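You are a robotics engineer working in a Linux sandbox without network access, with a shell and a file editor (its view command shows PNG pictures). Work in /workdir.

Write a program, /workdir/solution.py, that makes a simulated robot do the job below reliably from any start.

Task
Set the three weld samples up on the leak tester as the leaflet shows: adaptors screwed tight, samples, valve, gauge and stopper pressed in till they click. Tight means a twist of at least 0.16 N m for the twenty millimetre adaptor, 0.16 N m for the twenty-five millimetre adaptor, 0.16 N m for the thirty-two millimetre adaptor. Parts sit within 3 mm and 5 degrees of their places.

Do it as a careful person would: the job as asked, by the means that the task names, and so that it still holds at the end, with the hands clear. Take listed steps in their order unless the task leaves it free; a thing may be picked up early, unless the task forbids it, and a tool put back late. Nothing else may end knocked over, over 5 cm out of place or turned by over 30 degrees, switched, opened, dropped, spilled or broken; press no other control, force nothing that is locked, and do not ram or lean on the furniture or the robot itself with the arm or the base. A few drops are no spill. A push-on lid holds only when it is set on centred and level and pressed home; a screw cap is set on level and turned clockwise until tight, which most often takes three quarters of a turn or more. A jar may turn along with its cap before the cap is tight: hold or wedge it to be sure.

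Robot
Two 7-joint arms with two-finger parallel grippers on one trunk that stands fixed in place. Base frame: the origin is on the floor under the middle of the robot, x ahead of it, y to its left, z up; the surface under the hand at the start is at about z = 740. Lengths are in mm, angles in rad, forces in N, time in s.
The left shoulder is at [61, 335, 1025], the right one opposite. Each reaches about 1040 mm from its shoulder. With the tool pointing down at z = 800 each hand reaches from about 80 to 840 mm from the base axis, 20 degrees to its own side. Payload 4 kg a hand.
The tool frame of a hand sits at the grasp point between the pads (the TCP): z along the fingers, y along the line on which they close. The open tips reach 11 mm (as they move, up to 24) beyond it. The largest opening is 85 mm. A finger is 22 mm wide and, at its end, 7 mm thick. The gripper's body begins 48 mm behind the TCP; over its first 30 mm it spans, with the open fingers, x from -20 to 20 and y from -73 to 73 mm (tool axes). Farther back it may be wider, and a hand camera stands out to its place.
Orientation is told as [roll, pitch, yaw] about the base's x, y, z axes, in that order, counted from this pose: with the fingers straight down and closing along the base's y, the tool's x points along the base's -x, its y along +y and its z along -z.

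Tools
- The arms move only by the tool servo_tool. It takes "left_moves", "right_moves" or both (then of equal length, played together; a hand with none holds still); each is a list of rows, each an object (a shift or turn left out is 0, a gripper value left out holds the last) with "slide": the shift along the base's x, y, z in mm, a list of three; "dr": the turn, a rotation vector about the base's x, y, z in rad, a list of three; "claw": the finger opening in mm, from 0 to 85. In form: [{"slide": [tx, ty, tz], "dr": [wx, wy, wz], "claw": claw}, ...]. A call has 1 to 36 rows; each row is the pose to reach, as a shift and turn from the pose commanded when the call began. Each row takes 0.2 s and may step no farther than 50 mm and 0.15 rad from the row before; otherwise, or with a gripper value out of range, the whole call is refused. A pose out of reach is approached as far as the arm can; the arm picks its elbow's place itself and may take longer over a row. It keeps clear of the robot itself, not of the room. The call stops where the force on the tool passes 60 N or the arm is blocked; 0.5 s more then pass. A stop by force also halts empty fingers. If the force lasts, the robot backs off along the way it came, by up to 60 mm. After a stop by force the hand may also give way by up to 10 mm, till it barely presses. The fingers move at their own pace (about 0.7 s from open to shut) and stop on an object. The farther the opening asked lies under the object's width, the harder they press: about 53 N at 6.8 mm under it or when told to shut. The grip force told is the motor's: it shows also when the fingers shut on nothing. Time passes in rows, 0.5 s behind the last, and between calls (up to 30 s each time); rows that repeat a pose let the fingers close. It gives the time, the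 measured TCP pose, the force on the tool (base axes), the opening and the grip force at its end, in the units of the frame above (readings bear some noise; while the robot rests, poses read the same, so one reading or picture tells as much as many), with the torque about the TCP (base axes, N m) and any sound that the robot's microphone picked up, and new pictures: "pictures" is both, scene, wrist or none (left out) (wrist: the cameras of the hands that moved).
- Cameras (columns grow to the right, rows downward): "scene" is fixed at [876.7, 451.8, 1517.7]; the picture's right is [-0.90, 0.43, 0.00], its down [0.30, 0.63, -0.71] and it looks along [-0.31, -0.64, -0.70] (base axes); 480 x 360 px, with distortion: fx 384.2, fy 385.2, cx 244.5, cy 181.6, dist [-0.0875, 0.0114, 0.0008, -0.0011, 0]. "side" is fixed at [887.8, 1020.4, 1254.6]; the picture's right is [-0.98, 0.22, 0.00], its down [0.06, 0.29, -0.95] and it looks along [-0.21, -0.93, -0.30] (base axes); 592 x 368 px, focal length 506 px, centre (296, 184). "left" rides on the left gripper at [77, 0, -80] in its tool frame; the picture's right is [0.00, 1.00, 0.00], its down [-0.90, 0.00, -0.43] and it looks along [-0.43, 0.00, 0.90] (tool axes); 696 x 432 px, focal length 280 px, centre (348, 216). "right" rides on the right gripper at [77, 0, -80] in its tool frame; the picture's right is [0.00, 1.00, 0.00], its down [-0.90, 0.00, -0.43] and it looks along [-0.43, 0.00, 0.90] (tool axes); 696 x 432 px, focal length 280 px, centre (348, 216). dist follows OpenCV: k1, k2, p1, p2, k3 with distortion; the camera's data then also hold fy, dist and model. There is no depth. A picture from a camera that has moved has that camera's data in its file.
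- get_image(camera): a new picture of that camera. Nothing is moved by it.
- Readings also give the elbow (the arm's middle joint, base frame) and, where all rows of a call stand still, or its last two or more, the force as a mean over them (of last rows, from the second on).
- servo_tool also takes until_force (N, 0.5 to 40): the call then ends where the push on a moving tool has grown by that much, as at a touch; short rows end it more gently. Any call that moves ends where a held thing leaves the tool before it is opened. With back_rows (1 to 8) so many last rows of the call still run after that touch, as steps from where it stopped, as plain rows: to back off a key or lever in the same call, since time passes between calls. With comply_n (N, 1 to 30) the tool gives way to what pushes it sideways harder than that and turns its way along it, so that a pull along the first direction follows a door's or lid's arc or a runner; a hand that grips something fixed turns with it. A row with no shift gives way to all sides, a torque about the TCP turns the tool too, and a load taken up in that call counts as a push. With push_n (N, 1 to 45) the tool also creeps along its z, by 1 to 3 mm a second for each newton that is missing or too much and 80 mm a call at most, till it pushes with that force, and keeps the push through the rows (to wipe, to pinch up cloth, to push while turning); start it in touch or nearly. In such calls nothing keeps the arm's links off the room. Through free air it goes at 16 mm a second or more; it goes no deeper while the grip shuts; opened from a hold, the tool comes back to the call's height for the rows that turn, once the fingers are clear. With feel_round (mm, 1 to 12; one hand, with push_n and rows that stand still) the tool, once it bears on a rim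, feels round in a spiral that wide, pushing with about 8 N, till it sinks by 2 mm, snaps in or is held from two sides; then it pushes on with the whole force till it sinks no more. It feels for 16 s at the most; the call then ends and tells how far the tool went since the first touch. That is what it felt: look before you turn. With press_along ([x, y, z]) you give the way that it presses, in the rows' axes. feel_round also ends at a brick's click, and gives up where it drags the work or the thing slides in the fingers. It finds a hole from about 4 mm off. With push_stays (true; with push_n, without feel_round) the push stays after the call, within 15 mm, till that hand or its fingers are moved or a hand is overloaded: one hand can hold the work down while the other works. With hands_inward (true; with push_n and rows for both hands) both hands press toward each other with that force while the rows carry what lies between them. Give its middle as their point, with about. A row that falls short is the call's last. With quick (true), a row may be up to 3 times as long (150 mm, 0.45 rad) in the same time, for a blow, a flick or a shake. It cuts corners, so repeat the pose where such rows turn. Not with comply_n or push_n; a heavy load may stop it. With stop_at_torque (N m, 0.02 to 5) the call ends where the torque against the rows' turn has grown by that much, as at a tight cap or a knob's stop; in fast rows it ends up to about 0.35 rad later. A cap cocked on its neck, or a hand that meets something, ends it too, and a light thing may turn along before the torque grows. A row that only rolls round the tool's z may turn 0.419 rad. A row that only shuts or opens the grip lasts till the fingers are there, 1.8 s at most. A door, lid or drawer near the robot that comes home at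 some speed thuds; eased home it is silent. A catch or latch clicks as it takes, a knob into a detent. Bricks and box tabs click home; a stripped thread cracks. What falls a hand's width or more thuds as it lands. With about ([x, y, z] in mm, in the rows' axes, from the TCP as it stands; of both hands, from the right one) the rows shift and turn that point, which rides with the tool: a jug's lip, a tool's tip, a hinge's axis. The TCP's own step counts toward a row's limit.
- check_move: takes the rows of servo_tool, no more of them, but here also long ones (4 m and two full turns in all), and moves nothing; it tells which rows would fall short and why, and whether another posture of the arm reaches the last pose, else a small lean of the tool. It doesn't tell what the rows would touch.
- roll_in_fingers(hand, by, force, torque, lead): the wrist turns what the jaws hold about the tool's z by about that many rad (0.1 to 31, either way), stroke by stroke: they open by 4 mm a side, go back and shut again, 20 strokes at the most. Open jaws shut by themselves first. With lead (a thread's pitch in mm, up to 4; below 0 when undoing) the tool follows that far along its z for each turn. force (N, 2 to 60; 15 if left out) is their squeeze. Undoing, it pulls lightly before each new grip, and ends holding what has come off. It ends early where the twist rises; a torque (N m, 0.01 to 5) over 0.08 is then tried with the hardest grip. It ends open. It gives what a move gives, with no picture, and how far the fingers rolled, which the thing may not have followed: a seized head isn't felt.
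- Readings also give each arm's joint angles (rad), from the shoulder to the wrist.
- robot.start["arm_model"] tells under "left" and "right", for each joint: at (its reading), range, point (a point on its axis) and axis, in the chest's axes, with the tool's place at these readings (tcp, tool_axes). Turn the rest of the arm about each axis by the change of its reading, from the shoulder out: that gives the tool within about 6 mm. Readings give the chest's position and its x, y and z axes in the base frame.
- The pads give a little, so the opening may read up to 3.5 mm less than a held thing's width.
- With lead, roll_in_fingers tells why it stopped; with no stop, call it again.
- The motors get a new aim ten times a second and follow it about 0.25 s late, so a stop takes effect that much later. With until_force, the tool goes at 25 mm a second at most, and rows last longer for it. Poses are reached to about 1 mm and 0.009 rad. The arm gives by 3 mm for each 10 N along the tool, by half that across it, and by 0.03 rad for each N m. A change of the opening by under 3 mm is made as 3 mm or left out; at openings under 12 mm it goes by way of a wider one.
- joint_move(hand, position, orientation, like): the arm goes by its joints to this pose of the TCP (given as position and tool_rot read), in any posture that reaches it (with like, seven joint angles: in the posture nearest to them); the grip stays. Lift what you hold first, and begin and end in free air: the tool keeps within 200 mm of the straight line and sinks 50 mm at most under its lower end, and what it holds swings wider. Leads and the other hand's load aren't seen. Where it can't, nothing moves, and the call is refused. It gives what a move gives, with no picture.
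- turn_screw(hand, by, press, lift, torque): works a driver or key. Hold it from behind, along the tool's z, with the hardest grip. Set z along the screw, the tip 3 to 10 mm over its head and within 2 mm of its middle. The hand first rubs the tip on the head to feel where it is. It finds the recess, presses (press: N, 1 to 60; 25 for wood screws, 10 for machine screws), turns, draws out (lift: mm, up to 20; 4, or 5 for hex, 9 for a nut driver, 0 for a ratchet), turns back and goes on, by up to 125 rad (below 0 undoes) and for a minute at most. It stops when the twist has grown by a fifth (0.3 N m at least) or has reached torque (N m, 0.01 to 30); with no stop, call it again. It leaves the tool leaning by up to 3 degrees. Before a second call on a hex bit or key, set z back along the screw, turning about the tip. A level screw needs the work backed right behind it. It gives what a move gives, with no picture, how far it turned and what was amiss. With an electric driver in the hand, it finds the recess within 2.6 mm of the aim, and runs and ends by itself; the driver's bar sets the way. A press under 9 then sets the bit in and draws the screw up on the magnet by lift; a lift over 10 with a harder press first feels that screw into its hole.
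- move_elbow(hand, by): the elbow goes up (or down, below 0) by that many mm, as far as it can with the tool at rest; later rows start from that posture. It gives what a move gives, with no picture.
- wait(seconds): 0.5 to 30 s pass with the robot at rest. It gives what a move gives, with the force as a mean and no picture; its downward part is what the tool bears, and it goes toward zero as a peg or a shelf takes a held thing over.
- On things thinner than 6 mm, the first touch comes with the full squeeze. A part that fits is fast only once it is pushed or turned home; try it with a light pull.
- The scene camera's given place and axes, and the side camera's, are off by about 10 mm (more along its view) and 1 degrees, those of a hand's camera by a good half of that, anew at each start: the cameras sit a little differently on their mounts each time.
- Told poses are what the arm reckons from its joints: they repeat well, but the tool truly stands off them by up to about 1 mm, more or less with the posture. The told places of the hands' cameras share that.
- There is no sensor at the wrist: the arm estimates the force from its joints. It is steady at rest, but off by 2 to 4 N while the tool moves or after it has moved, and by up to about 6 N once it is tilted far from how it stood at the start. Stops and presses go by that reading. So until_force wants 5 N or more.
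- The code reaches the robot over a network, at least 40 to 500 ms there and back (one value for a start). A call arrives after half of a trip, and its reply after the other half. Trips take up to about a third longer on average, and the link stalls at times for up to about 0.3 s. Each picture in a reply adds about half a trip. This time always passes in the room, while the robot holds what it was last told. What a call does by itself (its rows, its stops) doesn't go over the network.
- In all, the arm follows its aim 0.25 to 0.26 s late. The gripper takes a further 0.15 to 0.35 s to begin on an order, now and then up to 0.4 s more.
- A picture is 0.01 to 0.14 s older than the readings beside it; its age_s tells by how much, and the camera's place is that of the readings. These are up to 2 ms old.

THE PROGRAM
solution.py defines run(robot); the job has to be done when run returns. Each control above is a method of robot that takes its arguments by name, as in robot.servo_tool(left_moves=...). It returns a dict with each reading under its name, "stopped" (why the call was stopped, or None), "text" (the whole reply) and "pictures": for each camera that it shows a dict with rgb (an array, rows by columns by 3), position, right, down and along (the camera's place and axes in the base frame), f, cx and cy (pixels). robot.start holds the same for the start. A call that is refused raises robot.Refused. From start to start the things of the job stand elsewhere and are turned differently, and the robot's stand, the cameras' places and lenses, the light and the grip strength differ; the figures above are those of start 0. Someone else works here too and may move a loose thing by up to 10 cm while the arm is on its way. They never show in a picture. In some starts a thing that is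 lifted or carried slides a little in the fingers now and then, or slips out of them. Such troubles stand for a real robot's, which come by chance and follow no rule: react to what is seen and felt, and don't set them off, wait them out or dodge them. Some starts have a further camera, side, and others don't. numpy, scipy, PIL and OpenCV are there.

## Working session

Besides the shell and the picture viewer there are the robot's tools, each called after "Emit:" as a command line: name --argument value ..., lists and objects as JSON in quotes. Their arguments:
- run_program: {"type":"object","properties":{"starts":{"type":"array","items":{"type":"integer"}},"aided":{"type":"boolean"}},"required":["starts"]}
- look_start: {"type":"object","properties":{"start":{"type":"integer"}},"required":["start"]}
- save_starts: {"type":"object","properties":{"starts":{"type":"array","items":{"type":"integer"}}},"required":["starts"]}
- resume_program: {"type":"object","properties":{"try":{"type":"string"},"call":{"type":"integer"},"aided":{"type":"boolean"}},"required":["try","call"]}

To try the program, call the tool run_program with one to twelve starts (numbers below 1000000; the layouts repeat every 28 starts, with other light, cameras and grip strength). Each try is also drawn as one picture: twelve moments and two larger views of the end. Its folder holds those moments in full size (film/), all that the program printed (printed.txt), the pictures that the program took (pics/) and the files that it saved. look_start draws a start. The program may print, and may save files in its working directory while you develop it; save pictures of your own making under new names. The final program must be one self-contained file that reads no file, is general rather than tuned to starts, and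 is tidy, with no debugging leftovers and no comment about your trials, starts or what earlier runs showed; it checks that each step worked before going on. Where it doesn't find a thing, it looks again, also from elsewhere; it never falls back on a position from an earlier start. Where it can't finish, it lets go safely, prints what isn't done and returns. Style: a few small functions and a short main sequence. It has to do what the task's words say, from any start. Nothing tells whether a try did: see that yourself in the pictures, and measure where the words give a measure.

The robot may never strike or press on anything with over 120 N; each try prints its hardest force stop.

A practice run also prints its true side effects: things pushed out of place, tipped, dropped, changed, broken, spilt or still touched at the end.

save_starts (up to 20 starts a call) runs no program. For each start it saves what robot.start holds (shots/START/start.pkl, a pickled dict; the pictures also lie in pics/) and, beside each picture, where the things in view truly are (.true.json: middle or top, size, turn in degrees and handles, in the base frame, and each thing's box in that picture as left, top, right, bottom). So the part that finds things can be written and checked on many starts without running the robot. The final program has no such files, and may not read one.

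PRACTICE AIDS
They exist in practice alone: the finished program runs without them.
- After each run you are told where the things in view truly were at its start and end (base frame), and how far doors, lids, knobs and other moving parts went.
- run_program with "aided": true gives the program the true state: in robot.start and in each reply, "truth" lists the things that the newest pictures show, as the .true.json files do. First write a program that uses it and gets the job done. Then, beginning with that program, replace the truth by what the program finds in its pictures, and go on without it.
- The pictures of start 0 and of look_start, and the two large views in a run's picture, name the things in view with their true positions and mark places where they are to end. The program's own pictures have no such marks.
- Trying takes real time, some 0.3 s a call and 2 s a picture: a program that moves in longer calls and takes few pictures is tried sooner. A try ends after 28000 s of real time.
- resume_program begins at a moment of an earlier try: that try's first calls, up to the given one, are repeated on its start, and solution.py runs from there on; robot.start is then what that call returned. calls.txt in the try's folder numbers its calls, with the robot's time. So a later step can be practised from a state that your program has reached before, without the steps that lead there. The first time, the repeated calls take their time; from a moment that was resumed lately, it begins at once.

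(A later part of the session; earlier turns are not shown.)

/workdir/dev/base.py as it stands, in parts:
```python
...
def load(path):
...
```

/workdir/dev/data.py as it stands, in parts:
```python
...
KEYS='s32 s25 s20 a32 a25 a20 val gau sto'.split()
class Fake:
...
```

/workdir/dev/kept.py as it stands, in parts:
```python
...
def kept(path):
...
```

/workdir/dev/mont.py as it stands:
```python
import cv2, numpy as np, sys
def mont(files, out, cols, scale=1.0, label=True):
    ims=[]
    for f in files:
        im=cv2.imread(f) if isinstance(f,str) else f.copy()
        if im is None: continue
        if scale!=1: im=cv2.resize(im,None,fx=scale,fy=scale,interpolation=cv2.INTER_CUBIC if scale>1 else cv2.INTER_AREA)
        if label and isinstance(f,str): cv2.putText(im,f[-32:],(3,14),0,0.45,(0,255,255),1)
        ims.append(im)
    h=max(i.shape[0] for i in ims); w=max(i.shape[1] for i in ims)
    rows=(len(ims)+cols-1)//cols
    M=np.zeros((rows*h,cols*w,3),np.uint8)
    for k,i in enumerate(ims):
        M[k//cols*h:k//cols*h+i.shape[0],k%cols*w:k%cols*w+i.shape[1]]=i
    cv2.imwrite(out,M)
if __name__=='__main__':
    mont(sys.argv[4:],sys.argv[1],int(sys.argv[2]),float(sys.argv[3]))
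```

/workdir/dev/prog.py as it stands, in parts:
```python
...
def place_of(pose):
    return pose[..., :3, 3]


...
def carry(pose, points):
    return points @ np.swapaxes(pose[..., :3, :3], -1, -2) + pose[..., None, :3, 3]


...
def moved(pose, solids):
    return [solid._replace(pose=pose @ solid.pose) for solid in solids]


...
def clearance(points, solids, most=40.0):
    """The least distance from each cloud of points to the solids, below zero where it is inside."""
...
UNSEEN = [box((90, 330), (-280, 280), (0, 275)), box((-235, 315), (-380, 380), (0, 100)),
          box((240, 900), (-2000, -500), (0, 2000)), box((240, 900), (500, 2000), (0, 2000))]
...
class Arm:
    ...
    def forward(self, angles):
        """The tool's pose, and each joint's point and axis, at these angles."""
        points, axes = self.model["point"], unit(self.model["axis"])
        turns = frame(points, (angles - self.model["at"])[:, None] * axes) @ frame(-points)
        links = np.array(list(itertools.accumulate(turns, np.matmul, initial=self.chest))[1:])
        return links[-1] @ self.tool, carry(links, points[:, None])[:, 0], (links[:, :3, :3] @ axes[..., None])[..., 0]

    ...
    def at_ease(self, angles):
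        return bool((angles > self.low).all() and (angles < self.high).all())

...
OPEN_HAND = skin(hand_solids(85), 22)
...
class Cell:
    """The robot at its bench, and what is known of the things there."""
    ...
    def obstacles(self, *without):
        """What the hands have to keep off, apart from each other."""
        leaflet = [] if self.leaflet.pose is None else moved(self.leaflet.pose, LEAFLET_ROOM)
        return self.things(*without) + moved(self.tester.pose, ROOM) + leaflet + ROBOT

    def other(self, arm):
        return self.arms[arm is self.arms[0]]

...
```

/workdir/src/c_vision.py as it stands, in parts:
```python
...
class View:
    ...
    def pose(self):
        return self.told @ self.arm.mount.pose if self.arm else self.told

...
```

Emit:
run_program --starts '[8,25,6,10,13,16]' --aided true

```text
start 8: the program ran to its end; ended at 876 s after 292 calls; force stops 0; side effects: none; picture: runs/018_start8/film.png
truly, at the start (base frame, mm): twenty millimetre adaptor middle [402.0, 65.0, 756.0], turned 138.0 degrees; twenty millimetre weld sample middle [517.0, 59.0, 754.0], turned 130.0 degrees; bleed valve middle [330.0, -23.0, 755.0], turned -37.0 degrees; twenty-five millimetre adaptor middle [565.0, 125.0, 756.0], turned -42.0 degrees; twenty-five millimetre weld sample middle [677.0, 198.0, 756.0], turned 84.0 degrees; pressure gauge middle [347.0, -131.0, 755.0], turned -93.0 degrees; thirty-two millimetre adaptor middle [537.0, 203.0, 756.0], turned 12.0 degrees; thirty-two millimetre weld sample middle [788.0, 105.0, 760.0], turned 96.0 degrees; blanking stopper middle [506.0, -257.0, 760.0], turned 120.0 degrees; leaflet middle [790.0, -118.0, 873.0], turned -135.0 degrees
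truly, at the end (base frame, mm): twenty millimetre adaptor middle [697.0, 102.0, 790.0], turned -179.0 degrees; twenty millimetre weld sample middle [697.0, 102.0, 830.0], turned 103.0 degrees; bleed valve middle [697.0, 102.0, 890.0], turned 107.0 degrees; twenty-five millimetre adaptor middle [633.0, 39.0, 790.0], turned -28.0 degrees; twenty-five millimetre weld sample middle [633.0, 39.0, 836.0], turned 102.0 degrees; pressure gauge middle [633.0, 39.0, 913.0], turned -135.0 degrees; thirty-two millimetre adaptor middle [569.0, -25.0, 790.0], turned -70.0 degrees; thirty-two millimetre weld sample middle [569.0, -25.0, 833.0], turned -16.0 degrees; blanking stopper middle [569.0, -25.0, 887.0], turned -105.0 degrees
 adaptor 0.48 [ 0.43  0.07 -0.25] 1.1
  seen 25 mm adaptor 0.49 [ 0.3   0.07 -0.24] 0.6
  seen 20 mm adaptor 0.48 [ 0.28 -0.12 -0.05] 0.9
659 fit_part gauge left 0 3.6 [36. 60.]
  again 0.38 2.8
  down 677.7 [-0.16 -0.2  -0.11] F [-1.1  1.1 -1.3] T 0.06 gap 58.4 0.1  
  in hand 0.18 0.23 [-2.55 -0.03 -0.31] 2.5
  lower 692.7 [-0.31 -0.83  2.53] F [-1.  -1.1  5. ] T 0.25 gap 50.0 49.6  
701 fit_part gauge left 1 0.4 [16. 16.]
  again 0.18 1.5
  down 712.0 [-0.29 -0.21 -0.5 ] F [-1.7  1.1 -0.8] T 0.07 gap 28.0 0.0  
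  in hand 0.08 0.16 [ 2.57  0.09 -0.99] -1.0
  lower 721.2 [ 0.04 -0.6  -0.7 ] F [-1.6  0.7  0. ] T 0.05 gap 22.0 46.9  
  press 25 723.6 [ 0.44 -0.6  -1.1 ] F [-6.5  2.4 23.9] T 0.02 gap 22.0 47.1  
  press 35 726.0 [ 1.04 -0.7  -1.3 ] F [-10.5   4.   33.1] T 0.01 gap 22.0 47.0  
  press 45 728.5 [ 0.64 -0.7  -5.8 ] F [-12.3   3.7  40.9] T 0.06 gap 22.0 48.5  snap
737 fit_part valve left 1 2.1 [ 1. 90.]
  again 0.48 1.0
  down 751.5 [ 0.35 -0.11 -0.44] F [-0.1  2.3 -0.7] T 0.11 gap 37.9 0.1  
  in hand 0.13 0.58 [-1.05 -0.41 -1.33] -1.8
  in hand 0.56 0.57 [ 0.31 -0.37 -0.14] -0.2
  lower 769.4 [0.09 0.41 5.44] F [-4.3  2.4 -1.2] T 1.28 gap 30.0 49.8 stopped in row 1 (left hand): the force on the tool changed by as much 
  lower 770.8 [-0.01  0.41  5.34] F [-4.7  2.5 -1.3] T 1.15 gap 30.0 49.8 stopped in row 1 (left hand): the force on the tool changed by as much 
  press 25 773.2 [ 0.89 -2.19  0.14] F [-6.6  3.7 23.2] T 1.11 gap 30.0 50.0  
  press 35 775.6 [ 1.49 -1.39 -5.86] F [-9.3  5.1 32.8] T 1.21 gap 30.0 50.3  snap
786 fit_part stopper left 1 1.1 [16. 16.]
  again 0.39 0.9
  down 800.3 [-0.41 -0.28 -0.8 ] F [-1.7  1.1  0. ] T 0.19 gap 39.6 0.0  
  in hand 0.18 0.39 [ 1.57  0.21 -0.52] -4.6
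  in hand 0.4 0.4 [0.1  0.05 0.01] -0.3
  lower 818.8 [ 0.2  -0.31  1.55] F [-1.1  0.   2.2] T -0.04 gap 31.6 50.0  
  lower 819.8 [ 0.2  -0.21  1.55] F [-0.9 -0.6  2.3] T -0.04 gap 31.6 50.4  
  press 25 822.3 [-0.6  -1.81 -0.95] F [-5.9  1.2 23.6] T 0.06 gap 31.6 49.7  snap
calibrated left 6 0.69
  seen 32 mm sample 0.59 [ 0.67 -0.34  0.01] 0.0
  seen 25 mm sample 0.57 [ 0.03  0.05 -0.  ] 0.0
  seen 20 mm sample 0.66 [ 0.51 -0.64  0.01] 0.0
  seen 32 mm adaptor 0.5 [ 0.33 -0.62 -0.12] 2.0
  seen 25 mm adaptor 0.52 [ 0.46 -0.45 -0.19] 1.8
  seen 20 mm adaptor 0.51 [-0.07 -0.1  -0.19] 1.3
  seen valve 0.54 [-0.12 -0.34 -2.52] 0.3
  seen gauge 0.27 [-0.41 -0.3  -0.6 ] 0.2
  seen stopper 0.54 [-0.57  0.81 -0.63] 1.1
not done: []
real 710 cpu 62 14:50:27

start 25: the program ran to its end; ended at 708 s after 226 calls; force stops 0; side effects: none; picture: runs/018_start25/film.png
truly, at the start (base frame, mm): twenty millimetre adaptor middle [537.0, -215.0, 756.0], turned 86.0 degrees; twenty millimetre weld sample middle [622.0, 245.0, 753.0], turned 135.0 degrees; bleed valve middle [398.0, -123.0, 755.0], turned 58.0 degrees; twenty-five millimetre adaptor middle [536.0, 158.0, 756.0], turned 123.0 degrees; twenty-five millimetre weld sample middle [712.0, 330.0, 756.0], turned 101.0 degrees; pressure gauge middle [486.0, 100.0, 755.0], turned -130.0 degrees; thirty-two millimetre adaptor middle [795.0, 100.0, 756.0], turned -167.0 degrees; thirty-two millimetre weld sample middle [784.0, 215.0, 759.0], turned 22.0 degrees; blanking stopper middle [677.0, -17.0, 760.0], turned 156.0 degrees; leaflet middle [852.0, -59.0, 873.0], turned -133.0 degrees
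truly, at the end (base frame, mm): twenty millimetre adaptor middle [732.0, 138.0, 790.0], turned 62.0 degrees; twenty millimetre weld sample middle [732.0, 138.0, 830.0], turned 94.0 degrees; bleed valve middle [398.0, -123.0, 755.0], turned 58.0 degrees; twenty-five millimetre adaptor middle [668.0, 74.0, 790.0], turned 157.0 degrees; twenty-five millimetre weld sample middle [668.0, 74.0, 836.0], turned 74.0 degrees; pressure gauge middle [486.0, 100.0, 755.0], turned -130.0 degrees; thirty-two millimetre adaptor middle [605.0, 10.0, 790.0], turned -99.0 degrees; thirty-two millimetre weld sample middle [605.0, 10.0, 833.0], turned -173.0 degrees; blanking stopper middle [677.0, -17.0, 760.0], turned 156.0 degrees

  press 35 571.7 [ 0.84  0.96 -1.11] F [-12.4   8.6  34.2] T 0.27 gap 33.5 46.0  snap
581 clear_part 32 mm sample left 0 2.1 [20. 20.]
  again 0.57 1.6
  down 591.3 [-0.02 -0.58  0.35] F [0.4 1.  0.9] T -0.2 gap 49.5 0.0  
  in hand 0.17 0.47 [-2.21 -0.51  3.54] -1.3
  in hand 0.49 0.49 [-0.18 -0.34  0.49] 0.2
  lower 603.2 [-0.03  0.64 -2.95] F [-2.1  0.2  0.4] T 0.17 gap 40.8 46.0  
611 fit_part 32 mm sample left 0 0.8 [25. 60.]
  again 0.54 1.3
  down 623.5 [-0.39 -0.26 -0.46] F [-2.3 -0.2 -0.5] T 0.06 gap 49.5 0.1  
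  in hand 0.37 0.47 [ 1.   -0.36  1.52] -1.6
  lower 637.1 [ 0.64  0.51 17.39] F [-2.9 -1.2  0.1] T 0.11 gap 40.8 46.0 stopped in row 1 (left hand): the force on the tool changed by as much 
  lower 638.5 [ 0.94  0.71 17.59] F [-2.9 -1.2 -0.8] T 0.1 gap 40.8 45.7 stopped in row 1 (left hand): the force on the tool changed by as much 
  feel 645.8 [-0.06 -2.09  2.49] F [-2.8 -0.4  3.2] T -0.01 gap 40.8 45.3 stopped in row 1 (left hand): it sank and bears again, or is held from 
094, -5.061]
the left tool went since the first touch: [-0.7, -2.8, -14.9]
chest position: [-0.1, -0.1, 1024.9]
chest axes: [[1.0, 0.0, 0.0], [0.0, 1.0, 0.0], [0.0, 0.0, 1.0]]
stopped in row 1 (left hand): it sank and bears again, or is held from two sides; the commanded pose is now the measured one
  press 25 648.2 [ 0.04 -2.29  1.19] F [-9.   3.  24.9] T -0.02 gap 40.8 45.4  
  press 35 650.7 [ 2.24  0.61 -0.01] F [-8.8  7.7 34. ] T 0.11 gap 40.8 45.9  snap
659 fit_part 20 mm sample left 0 1.1 [10. 75.]
  again 0.61 1.0
  down 668.5 [-0.31 -0.2  -0.7 ] F [-1.1 -0.1 -0.6] T -0.04 gap 37.2 0.1  
  in hand 0.18 0.43 [-1.19 -0.58  1.03] -1.9
  in hand 0.45 0.45 [-0.17  0.09  0.26] 0.2
  lower 683.4 [ 0.04  0.06 14.46] F [-2.5  0.6 -3. ] T 0.05 gap 28.8 51.2 stopped in row 1 (left hand): the force on the tool changed by as much 
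  lower 684.8 [0.24 0.36 0.16] F [-2.   1.9 -1.4] T 0.28 gap 28.8 50.9  
  press 25 687.3 [ 1.44 -0.54 -2.04] F [-4.9  3.8 24.2] T 0.22 gap 28.5 51.4  snap
703 SETBACK the left hand can't look the table over
NO WAY BACK [ 1.32  0.45 -0.21  1.56  0.7   1.21  0.07]
707 SETBACK the left hand can't look the table over
NO WAY BACK [ 1.32  0.45 -0.21  1.56  0.7   1.21  0.07]
707 SETBACK the left hand can't look the table over
NO WAY BACK [ 1.32  0.45 -0.21  1.56  0.7   1.21  0.07]
707 SETBACK the left hand can't look the table over
NO WAY BACK [ 1.32  0.45 -0.21  1.56  0.7   1.21  0.07]
not done: ['valve', 'gauge', 'stopper']
real 597 cpu 55 14:48:34

start 6: the program ran to its end; ended at 948 s after 309 calls; force stops 0; side effects: none; picture: runs/018_start6/film.png
truly, at the start (base frame, mm): twenty millimetre adaptor middle [386.0, 94.0, 756.0], turned -20.0 degrees; twenty millimetre weld sample middle [585.0, 43.0, 754.0], turned 82.0 degrees; bleed valve middle [343.0, -45.0, 755.0], turned 40.0 degrees; twenty-five millimetre adaptor middle [471.0, 26.0, 756.0], turned 96.0 degrees; twenty-five millimetre weld sample middle [576.0, 176.0, 756.0], turned 74.0 degrees; pressure gauge middle [429.0, -94.0, 755.0], turned -25.0 degrees; thirty-two millimetre adaptor middle [368.0, -181.0, 756.0], turned -94.0 degrees; thirty-two millimetre weld sample middle [611.0, 290.0, 760.0], turned -4.0 degrees; blanking stopper middle [597.0, -65.0, 760.0], turned 154.0 degrees; leaflet middle [740.0, -7.0, 873.0], turned -89.0 degrees
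truly, at the end (base frame, mm): twenty millimetre adaptor middle [520.0, 65.0, 790.0], turned 95.0 degrees; twenty millimetre weld sample middle [520.0, 65.0, 830.0], turned 160.0 degrees; bleed valve middle [343.0, -45.0, 755.0], turned 40.0 degrees; twenty-five millimetre adaptor middle [520.0, -25.0, 790.0], turned 138.0 degrees; twenty-five millimetre weld sample middle [520.0, -25.0, 836.0], turned -69.0 degrees; pressure gauge middle [520.0, -25.0, 913.0], turned -90.0 degrees; thirty-two millimetre adaptor middle [520.0, -115.0, 790.0], turned 128.0 degrees; thirty-two millimetre weld sample middle [520.0, -115.0, 833.0], turned -34.0 degrees; blanking stopper middle [597.0, -65.0, 760.0], turned 154.0 degrees
.3 -4.1 34.3] T 0.29 gap 41.2 60.2  snap
688 fit_part 20 mm sample right 0 2.8 [18. 75.]
  again 0.65 0.4
  down 697.6 [-0.48  0.5   0.15] F [ 2.1 -0.1 -0.3] T 0.11 gap 36.7 0.0  
  in hand 0.42 0.53 [-0.25 -0.58  2.4 ] -0.9
  lower 710.4 [ 0.7  -0.96  3.27] F [ 0.3 -1.9  0.3] T 0.47 gap 28.3 59.1  
  lower 711.2 [ 0.8  -0.86  3.27] F [ 0.6 -1.8  0.3] T 0.49 gap 28.3 58.1  
  press 25 713.5 [-0.1   0.04  1.47] F [-6.8 -6.3 25.3] T 0.24 gap 28.3 58.8  snap
calibrated right 6 0.68
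  seen 32 mm sample 0.66 [ 0.6  -0.03  0.01] 0.0
  seen 25 mm sample 0.64 [-0.01  0.22 -0.01] 0.0
  seen 20 mm sample 0.67 [-0.17 -0.12 -0.  ] 0.0
  seen 32 mm adaptor 0.49 [ 0.33 -0.09 -0.41] 0.7
  seen 25 mm adaptor 0.43 [ 0.43 -0.13 -0.68] 1.1
  seen 20 mm adaptor 0.5 [ 0.4   0.18 -0.42] 1.2
761 fit_part gauge right 0 4.6 [ 6. 90.]
  again 0.35 2.5
  down 787.4 [ 0.02 -0.42 -0.87] F [ 1.5 -1.1 -0.3] T 0.02 gap 58.0 0.1  
  in hand 0.14 0.15 [-2.78 -0.11  4.43] -5.9
  lower 799.1 [-0.16  0.79  0.87] F [ 1.1 -0.1 -2.4] T 0.53 gap 50.1 59.5  
811 fit_part gauge right 1 0.3 [0. 0.]
  again 0.21 2.4
  down 819.6 [ 0.42  0.35 -0.38] F [ 1.8 -0.8 -0.5] T 0.12 gap 28.0 0.0  
  in hand 0.27 0.29 [ 0.33 -0.26 -1.15] -0.9
  lower 830.7 [-0.16 -0.45  0.22] F [ 0.9 -0.3 -1.3] T -0.08 gap 22.1 55.6  
  press 25 833.0 [ 0.34 -0.35 -0.88] F [-5.3 -4.3 24.9] T -0.11 gap 22.1 55.7  
  press 35 835.3 [ 0.44 -0.35 -0.98] F [-7.6 -5.6 34.2] T -0.09 gap 22.1 56.0  
  press 45 837.6 [-0.16 -0.35 -4.28] F [-9.3 -7.6 41.9] T 0.03 gap 22.1 56.4  snap
calibrated left 6 0.51
  seen 32 mm sample 0.49 [-0.43  1.64 -0.01] 0.0
  seen 25 mm sample 0.44 [0.54 0.88 0.  ] 0.0
  seen 20 mm sample 0.55 [-0.34  1.36  0.01] 0.0
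  seen 32 mm adaptor 0.33 [ 0.58 -0.75  1.1 ] 0.8
  seen 25 mm adaptor 0.33 [ 0.56 -0.31  1.3 ] 0.9
  seen 20 mm adaptor 0.34 [ 0.4  -0.76  0.47] 0.8
  seen gauge 0.23 [-0.37  0.77  0.08] 0.6
891 SETBACK the gauge isn't found
calibrated left 6 0.57
  seen 32 mm sample 0.47 [ 0.97 -0.59  0.01] 0.0
  seen 25 mm sample 0.38 [ 1.15 -0.23  0.02] 0.0
  seen 20 mm sample 0.48 [0.19 0.82 0.01] 0.0
  seen 32 mm adaptor 0.38 [ 2.05 -0.55 -1.58] 1.7
  seen 25 mm adaptor 0.44 [ 1.96  0.13 -1.17] 1.9
  seen 20 mm adaptor 0.4 [ 1.    0.49 -0.18] 2.2
947 SETBACK the gauge isn't found
NO WAY BACK [ 1.26  0.48 -0.25  1.51  0.73  1.52 -2.51]
947 SETBACK the left hand can't look the table over
NO WAY BACK [ 1.26  0.48 -0.25  1.51  0.73  1.52 -2.51]
not done: ['valve', 'gauge', 'stopper']
real 759 cpu 93 14:51:16

start 10: the program ran to its end; ended at 675 s after 320 calls; force stops 0; side effects: none; picture: runs/018_start10/film.png
truly, at the start (base frame, mm): twenty millimetre adaptor middle [486.0, -149.0, 756.0], turned 93.0 degrees; twenty millimetre weld sample middle [282.0, 148.0, 753.0], turned 153.0 degrees; bleed valve middle [316.0, -27.0, 755.0], turned 178.0 degrees; twenty-five millimetre adaptor middle [354.0, -141.0, 756.0], turned 42.0 degrees; twenty-five millimetre weld sample middle [535.0, 147.0, 756.0], turned -160.0 degrees; pressure gauge middle [518.0, -289.0, 755.0], turned 36.0 degrees; thirty-two millimetre adaptor middle [407.0, 180.0, 756.0], turned 67.0 degrees; thirty-two millimetre weld sample middle [323.0, 370.0, 759.0], turned -113.0 degrees; blanking stopper middle [538.0, -68.0, 760.0], turned -59.0 degrees; leaflet middle [690.0, 44.0, 873.0], turned -90.0 degrees
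truly, at the end (base frame, mm): twenty millimetre adaptor middle [470.0, 115.0, 790.0], turned 72.0 degrees; twenty millimetre weld sample middle [282.0, 148.0, 753.0], turned 153.0 degrees; bleed valve middle [316.0, -27.0, 755.0], turned 178.0 degrees; twenty-five millimetre adaptor middle [470.0, 25.0, 790.0], turned 117.0 degrees; twenty-five millimetre weld sample middle [535.0, 147.0, 756.0], turned -160.0 degrees; pressure gauge middle [518.0, -289.0, 755.0], turned 36.0 degrees; thirty-two millimetre adaptor middle [470.0, -65.0, 790.0], turned -122.0 degrees; thirty-two millimetre weld sample middle [323.0, 370.0, 759.0], turned -113.0 degrees; blanking stopper middle [538.0, -68.0, 760.0], turned -59.0 degrees
1.0 stopped in row 3 (left hand): the torque grew by the amount asked; the 
   twist 0.26 -0.06 
  turn 0.08 22.1 464.2 [ 0.95 -1.54  0.04] F [ 1.4 -1.7 -2.7] T -0.17 gap 45.6 39.9 stopped in row 3 (left hand): the torque grew by the amount asked; the 
   twist 0.27 -0.06 
  turn 0.10 22.2 469.7 [ 1.05 -1.54  0.34] F [ 0.9 -1.   0.3] T -0.34 gap 45.6 39.0 stopped in row 3 (left hand): the torque grew by the amount asked; the 
   twist 0.22 -0.08 
472 SETBACK the 32 mm adaptor isn't home
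calibrated left 6 0.51
  seen 25 mm adaptor 0.48 [ 0.4  -0.57  0.17] 0.6
516 fit_part 32 mm adaptor left 0 0.1 [1. 0.]
  again 0.44 0.6
  down 545.3 [ 0.01  0.67 -0.36] F [ 0.5 -0.2 -3. ] T -0.08 gap 54.3 0.0  
  turn 4.23 4.2 561.9 [-0.01  0.69  0.48] F [-1.1  1.4 -1.8] T -0.26 gap 45.9 50.5 stopped in row 31 (left hand): the torque grew by the amount asked; th 
   twist 0.62 0.03 
569 fit_part 20 mm adaptor left 0 0.1 [0. 0.]
  again 0.46 1.0
  down 581.0 [-0.33 -0.35 -0.32] F [ 0.9 -0.9 -2.3] T -0.03 gap 42.4 0.0  
  in hand 0.39 0.44 [ 0.59 -0.01 -0.09] -2.2
  lower 588.5 [ 0.46 -0.91  5.78] F [ 0.   0.6 -2.7] T 0.02 gap 33.2 39.0 stopped in row 1 (left hand): the force on the tool changed by as much 
  lower 589.7 [ 0.46 -0.81  5.68] F [ 0.1 -0.2 -1.7] T 0.02 gap 33.2 38.5 stopped in row 1 (left hand): the force on the tool changed by as much 
  turn 5.04 5.0 602.3 [ 0.06 -0.81  4.98] F [ 1.3 -6.3 -2.6] T 0.02 gap 33.5 38.6  
   twist 0.02 -0.01 
  turn 5.04 10.1 626.0 [ 0.06 -0.71  2.88] F [ 1.3 -2.8 -0.5] T 0.04 gap 34.0 49.9  
   twist 0.04 -0.06 
  turn 5.04 15.1 645.1 [-0.04 -0.81  1.08] F [-0.3 -2.7 -0.8] T 0.08 gap 33.5 44.7  
   twist 0.08 -0.03 
  turn 3.80 18.9 662.3 [-0.44 -0.21  0.18] F [ 0.3 -1.  -2.2] T -0.26 gap 34.0 41.1 stopped in row 28 (left hand): the torque grew by the amount asked; th 
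   twist 0.48 -0.05 
675 SETBACK the left hand can't look the table over
NO WAY BACK [ 1.53  0.69  0.56  0.99  0.09  1.42 -1.43]
675 SETBACK the left hand can't look the table over
NO WAY BACK [ 1.53  0.69  0.56  0.99  0.09  1.42 -1.43]
675 SETBACK the left hand can't look the table over
NO WAY BACK [ 1.53  0.69  0.56  0.99  0.09  1.42 -1.43]
675 SETBACK the left hand can't look the table over
NO WAY BACK [ 1.53  0.69  0.56  0.99  0.09  1.42 -1.43]
675 SETBACK the left hand can't look the table over
NO WAY BACK [ 1.53  0.69  0.56  0.99  0.09  1.42 -1.43]
not done: ['32 mm sample', '25 mm sample', '20 mm sample', 'valve', 'gauge', 'stopper']
real 597 cpu 41 14:48:49

start 13: the program ran to its end; ended at 913 s after 337 calls; force stops 0; side effects: none; picture: runs/018_start13/film.png
truly, at the start (base frame, mm): twenty millimetre adaptor middle [352.0, -244.0, 756.0], turned 168.0 degrees; twenty millimetre weld sample middle [425.0, 130.0, 754.0], turned 170.0 degrees; bleed valve middle [420.0, 33.0, 755.0], turned 123.0 degrees; twenty-five millimetre adaptor middle [347.0, -15.0, 756.0], turned 53.0 degrees; twenty-five millimetre weld sample middle [585.0, 232.0, 756.0], turned 37.0 degrees; pressure gauge middle [552.0, -81.0, 756.0], turned -69.0 degrees; thirty-two millimetre adaptor middle [445.0, -97.0, 756.0], turned 66.0 degrees; thirty-two millimetre weld sample middle [392.0, 221.0, 759.0], turned 164.0 degrees; blanking stopper middle [645.0, -249.0, 760.0], turned 15.0 degrees; leaflet middle [742.0, 75.0, 873.0], turned -90.0 degrees
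truly, at the end (base frame, mm): twenty millimetre adaptor middle [520.0, 165.0, 790.0], turned 14.0 degrees; twenty millimetre weld sample middle [425.0, 130.0, 754.0], turned 170.0 degrees; bleed valve middle [420.0, 33.0, 755.0], turned 123.0 degrees; twenty-five millimetre adaptor middle [520.0, 75.0, 790.0], turned 44.0 degrees; twenty-five millimetre weld sample middle [520.0, 75.0, 838.0], turned 104.0 degrees; pressure gauge middle [552.0, -81.0, 756.0], turned -69.0 degrees; thirty-two millimetre adaptor middle [520.0, -15.0, 790.0], turned 28.0 degrees; thirty-two millimetre weld sample middle [392.0, 221.0, 759.0], turned 164.0 degrees; blanking stopper middle [645.0, -249.0, 760.0], turned 15.0 degrees
[-0.07 -0.91  2.47] F [ 1.1 -1.7  1.8] T -0.05 gap 34.0 43.9  
   twist -0.05 -0.03 
  turn 5.04 15.1 468.4 [-0.07 -1.01  1.37] F [-0.8 -1.7  1.7] T 0.09 gap 34.0 43.4  
   twist 0.09 0.1 
  turn 4.27 19.4 486.5 [-0.17 -0.71 -0.33] F [ 1.2 -0.8  0.7] T -0.04 gap 33.6 43.1 stopped in row 32 (left hand): the torque grew by the amount asked; th 
   twist 0.65 0.07 
calibrated left 6 0.53
  seen 32 mm adaptor 0.52 [ 0.19 -0.01 -0.12] 0.8
  seen 25 mm adaptor 0.5 [ 0.34  0.12 -0.42] 0.7
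  seen 20 mm adaptor 0.49 [ 0.26  0.37 -0.16] 0.3
536 fit_part 25 mm sample left 0 1.5 [18. 75.]
  again 0.53 0.6
  down 557.2 [-0.63 -0.05 -1.04] F [ 1.1 -1.  -0.7] T 0.12 gap 42.1 0.1  
  in hand 0.16 0.37 [-2.29  0.16  3.52] -5.1
  in hand 0.47 0.48 [-0.49  0.12  0.75] 0.2
  lower 573.9 [ 0.01  0.5  13.93] F [ 2.7 -1.7  1.2] T 0.15 gap 34.0 43.9 stopped in row 1 (left hand): the force on the tool changed by as much 
  lower 575.1 [-0.09  0.9  13.83] F [ 3.3 -2.1  2.3] T 0.01 gap 34.0 43.3 stopped in row 1 (left hand): the force on the tool changed by as much 
  press 25 577.4 [-0.49  0.8  13.13] F [ 0.4  3.7 24.8] T 0.16 gap 34.0 43.9  
  press 35 579.8 [-0.49  0.1  13.13] F [-0.8  4.9 34.6] T 0.09 gap 34.0 43.6  
  press 45 582.1 [-0.99 -1.1  12.03] F [-2.1  4.3 44.2] T 0.14 gap 34.0 42.8  
  press 45 584.4 [-0.99 -1.1  11.63] F [-1.7  3.6 44.1] T 0.23 gap 34.0 43.1  
584 SETBACK the 25 mm sample isn't home
calibrated left 6 0.62
  seen 32 mm adaptor 0.43 [ 0.41 -0.11 -0.29] 0.8
  seen 25 mm adaptor 0.33 [ 0.11 -0.75 -0.67] 0.6
  seen 20 mm adaptor 0.42 [ 0.75 -0.44 -0.34] 1.0
624 SETBACK the 25 mm sample isn't found
calibrated left 6 0.55
  seen 32 mm adaptor 0.44 [ 0.34  0.35 -0.79] 0.7
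  seen 25 mm adaptor 0.29 [ 2.22 87.29  0.56] 1.6
  seen 20 mm adaptor 0.1 [-102.64 -126.16    2.46] 179.6
675 fit_part 25 mm adaptor left 0 0.1 [2. 0.]
  again 0.13 2.2
694 SETBACK the 25 mm adaptor isn't where it was
calibrated left 6 0.54
  seen 32 mm adaptor 0.45 [ 0.13 -0.23  0.46] 1.2
760 SETBACK the 25 mm adaptor isn't found
calibrated left 6 0.5
  seen 32 mm adaptor 0.38 [0.39 0.2  0.43] 1.3
826 fit_part 25 mm adaptor left 0 0.1 [0. 0.]
842 SETBACK the left hand fell short: None
calibrated left 6 0.62
  seen 32 mm adaptor 0.46 [ 0.   -0.01  0.46] 0.6
886 fit_part 25 mm adaptor left 0 0.1 [1. 0.]
907 SETBACK the left hand fell short: None
not done: ['32 mm sample', '25 mm sample', '20 mm sample', '25 mm adaptor', '20 mm adaptor', 'valve', 'gauge', 'stopper']
real 748 cpu 88 14:51:03

start 16: the program ran to its end; ended at 691 s after 224 calls; force stops 0; side effects: lt pipe20 on the floor; picture: runs/018_start16/film.png
truly, at the start (base frame, mm): twenty millimetre adaptor middle [587.0, 217.0, 756.0], turned -87.0 degrees; twenty millimetre weld sample middle [444.0, 654.0, 753.0], turned 60.0 degrees; bleed valve middle [351.0, 184.0, 755.0], turned -113.0 degrees; twenty-five millimetre adaptor middle [430.0, 163.0, 756.0], turned 175.0 degrees; twenty-five millimetre weld sample middle [334.0, 444.0, 756.0], turned -117.0 degrees; pressure gauge middle [561.0, 19.0, 755.0], turned -101.0 degrees; thirty-two millimetre adaptor middle [442.0, 390.0, 756.0], turned 108.0 degrees; thirty-two millimetre weld sample middle [499.0, 513.0, 760.0], turned 95.0 degrees; blanking stopper middle [384.0, 1.0, 760.0], turned -40.0 degrees
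truly, at the end (base frame, mm): twenty millimetre adaptor middle [520.0, 415.0, 790.0], turned 141.0 degrees; twenty millimetre weld sample middle [205.0, 512.0, 14.0], turned -42.0 degrees; bleed valve middle [351.0, 184.0, 755.0], turned -113.0 degrees; twenty-five millimetre adaptor middle [520.0, 325.0, 790.0], turned 39.0 degrees; twenty-five millimetre weld sample middle [520.0, 325.0, 836.0], turned -143.0 degrees; pressure gauge middle [561.0, 19.0, 755.0], turned -101.0 degrees; thirty-two millimetre adaptor middle [520.0, 235.0, 790.0], turned 43.0 degrees; thirty-two millimetre weld sample middle [520.0, 235.0, 833.0], turned -117.0 degrees; blanking stopper middle [384.0, 1.0, 760.0], turned -40.0 degrees
mm sample left 0 1.7 [25. 60.]
  again 0.53 1.8
  down 465.0 [-0.55  0.39 -1.3 ] F [2.1 0.3 0.1] T 0.0 gap 48.8 0.1  
  in hand 0.46 0.42 [-1.23 -0.15  1.94] 1.5
  lower 480.8 [-0.13  0.58  1.25] F [-2.2  0.1  2.1] T -0.33 gap 40.4 41.7  
  lower 481.6 [-0.13  0.58  1.25] F [-2.2  0.2  2.3] T -0.34 gap 40.4 42.0  
  press 25 483.8 [ 0.57  0.18 -0.45] F [-3.3  0.2 25.8] T -0.33 gap 40.4 42.0  snap
491 fit_part 20 mm sample left 0 1.1 [10. 75.]
  again 0.56 1.6
  down 504.2 [-0.41 -0.66 -0.64] F [-0.2  1.7 -1. ] T 0.03 gap 37.2 0.1  
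  in hand 0.06 0.41 [-1.89  0.3   2.16] -5.8
  in hand 0.38 0.39 [-0.11  0.13  0.36] -0.2
  lower 520.9 [-0.37 -0.41 13.3 ] F [-1.4  0.4  1.8] T 0.21 gap 28.9 42.0 stopped in row 1 (left hand): the force on the tool changed by as much 
  lower 522.0 [-0.47 -0.01 13.1 ] F [0.1 1.2 1.1] T -0.02 gap 28.9 41.8 stopped in row 1 (left hand): the force on the tool changed by as much 
  press 25 524.2 [-1.07  1.59 12.4 ] F [-2.4  5.3 24.9] T -0.17 gap 28.9 41.9  
  press 35 526.4 [-1.07  2.09 12.3 ] F [-5.1  7.1 35. ] T -0.11 gap 28.9 42.0  
  press 45 528.6 [-0.97  2.89 11.4 ] F [-6.5 11.2 45.6] T -0.29 gap 28.9 42.3  
  press 45 530.9 [-0.97  2.69 11.5 ] F [-6.   9.7 43.8] T -0.17 gap 28.9 41.3  
531 SETBACK the 20 mm sample isn't home
calibrated left 6 0.54
  seen 32 mm sample 0.54 [ 0.19  0.47 -0.  ] 0.0
  seen 25 mm sample 0.54 [-0.35  0.33 -0.  ] 0.0
  seen 32 mm adaptor 0.27 [ 0.74 -0.02  0.37] 1.2
  seen 25 mm adaptor 0.38 [ 0.81 -0.57  0.56] 1.5
  seen 20 mm adaptor 0.36 [ 0.22 -0.25 -0.32] 0.7
570 SETBACK the 20 mm sample isn't found
calibrated left 6 0.5
  seen 32 mm sample 0.42 [-0.45 -0.84 -0.01] 0.0
  seen 25 mm sample 0.41 [ 0.06 -0.19 -0.  ] 0.0
  seen 32 mm adaptor 0.43 [ 1.33 -0.23  0.26] 1.8
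  seen 25 mm adaptor 0.45 [ 1.42 -0.18  0.35] 1.9
  seen 20 mm adaptor 0.39 [0.68 0.35 0.35] 1.1
623 SETBACK the 20 mm sample isn't found
calibrated left 6 0.56
  seen 32 mm sample 0.54 [-0.11  0.55 -0.01] 0.0
  seen 25 mm sample 0.49 [0.26 0.31 0.  ] 0.0
  seen 32 mm adaptor 0.3 [ 0.65 -0.24 -0.19] 1.7
  seen 25 mm adaptor 0.33 [0.53 0.16 0.08] 1.3
  seen 20 mm adaptor 0.39 [ 0.48  0.65 -0.43] 1.8
673 SETBACK the 20 mm sample isn't found
691 SETBACK the left hand can't look the table over
NO WAY BACK [ 1.48  0.51  0.25  1.55  0.59  1.29 -1.03]
691 SETBACK the left hand can't look the table over
NO WAY BACK [ 1.48  0.51  0.25  1.55  0.59  1.29 -1.03]
not done: ['20 mm sample', 'valve', 'gauge', 'stopper']
real 589 cpu 66 14:48:42
```

```bash
cd /workdir/dev; cat moves.py joints.py; cat > state.py <<'E'
from data import *
def state(run,t=1e9):
    path=f'/workdir/runs/{run}'; L=load(path+'/log.pkl'); K=[]
    f=open(path+'/kept.pkl','rb')
    while True:
        try: K.append(pickle.load(f))
        except EOFError: break
    k=[k for k in K if k[1]<=t][-1]
    old=P.guess_bench; P.guess_bench=lambda v:k[5]; cell=Cell(Fake(L[0][2])); P.guess_bench=old
    cell.leaflet.pose=k[6]
    for p,q in zip(cell.parts,k[7]): p.pose=q
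    cell.arm=[a for a in cell.arms if a.side==k[2]][0]; cell.arm.mount.pose=k[8]
    cell.link.reading=[r for n,kw,r in L if r['t']<=t][-1]; cell.by=dict(zip(KEYS,cell.parts))
    return cell,L
E
cat > t26.py <<'E'
from state import *
for run in '018_start25 018_start6 018_start10 018_start16'.split():
    cell,L=state(run); arm=cell.arms[0]; print(run,place_of(arm.pose),arm.pose[:3,2],arm.angles,arm.at_ease(arm.angles))
    pts=arm.forward(arm.angles)[1]; fa=np.linspace(pts[3],pts[5],6)
    for n,ob in (('obst',cell.obstacles()),('unseen',moved(cell.tester.pose,UNSEEN)),('other',cell.other(arm).solids)):
        print('  ',n,clearance(carry(arm.pose,OPEN_HAND)[None],ob,100),clearance(fa[None],ob,200))
print(arm.low,arm.high)
E
python3 t26.py
```

```text
from data import *
L=load(sys.argv[1]+'/log.pkl'); last={}; lo,hi=(int(x) for x in sys.argv[2:4]) if len(sys.argv)>2 else (0,9999)
for k,(n,kw,r) in enumerate(L):
    ch=''
    for a,t in truth(r).items():
        if a in last and norm(np.subtract(t['centre'],last[a]))>1.5: ch+=f" {a}{np.array(t['centre']).astype(int)}/{t.get('tilt')}"; last[a]=t['centre']
        last.setdefault(a,t['centre'])
    h='left' if 'left_moves' in kw or kw.get('hand')=='left' else 'right'
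    if lo<=k<=hi and (ch or 'heard' in r or len(sys.argv)>4): print(k,r['t'],h[0],r.get(h+'_position'),r.get(h+'_finger_gap'),r.get(h+'_force'),r.get('heard',''),(r['stopped'] or '')[:70],ch)
from data import *
L=load(sys.argv[1]+'/log.pkl'); lo,hi,st=(int(x) for x in sys.argv[2:5])
for k,(n,kw,r) in enumerate(L):
    h='left' if 'left_moves' in kw or kw.get('hand')=='left' else 'right'
    if lo<=k<=hi and (k-lo)%st==0: print(k,r['t'],n[:5],len(kw.get(h+'_moves',[])),h[0],r.get(h+'_position'),np.array(r.get(h+'_tool_rot')),np.array(r[h+'_joint angles']),r[h+'_elbow'][2],r.get(h+'_force'),(r['stopped'] or '')[17:60])
018_start25 [ 271.9 -127.9 1012.1] [ 0.53  0.01 -0.85] [ 1.32  0.45 -0.21  1.56  0.7   1.21  0.07] True
   obst [46.97] [40.94]
   unseen [100.] [200.]
   other [100.] [157.01]
018_start6 [ 302.2  -47.8 1033.6] [ 0.56  0.3  -0.77] [ 1.26  0.48 -0.25  1.51  0.73  1.52 -2.51] True
   obst [72.73] [60.78]
   unseen [100.] [200.]
   other [100.] [161.34]
018_start10 [ 353.1 -189.9 1054.3] [ 0.42  0.09 -0.9 ] [ 1.53  0.69  0.56  0.99  0.09  1.42 -1.43] True
   obst [100.] [27.05]
   unseen [100.] [200.]
   other [94.44] [148.16]
018_start16 [ 354.9  -40.9 1009.4] [ 0.56  0.31 -0.77] [ 1.48  0.51  0.25  1.55  0.59  1.29 -1.03] True
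   obst [100.] [55.52]
   unseen [100.] [200.]
   other [100.] [181.02]
[-2.95 -2.1  -2.15  0.23 -2.75  0.13 -2.85] [2.95 2.1  2.15 2.43 2.75 1.98 2.85]
```

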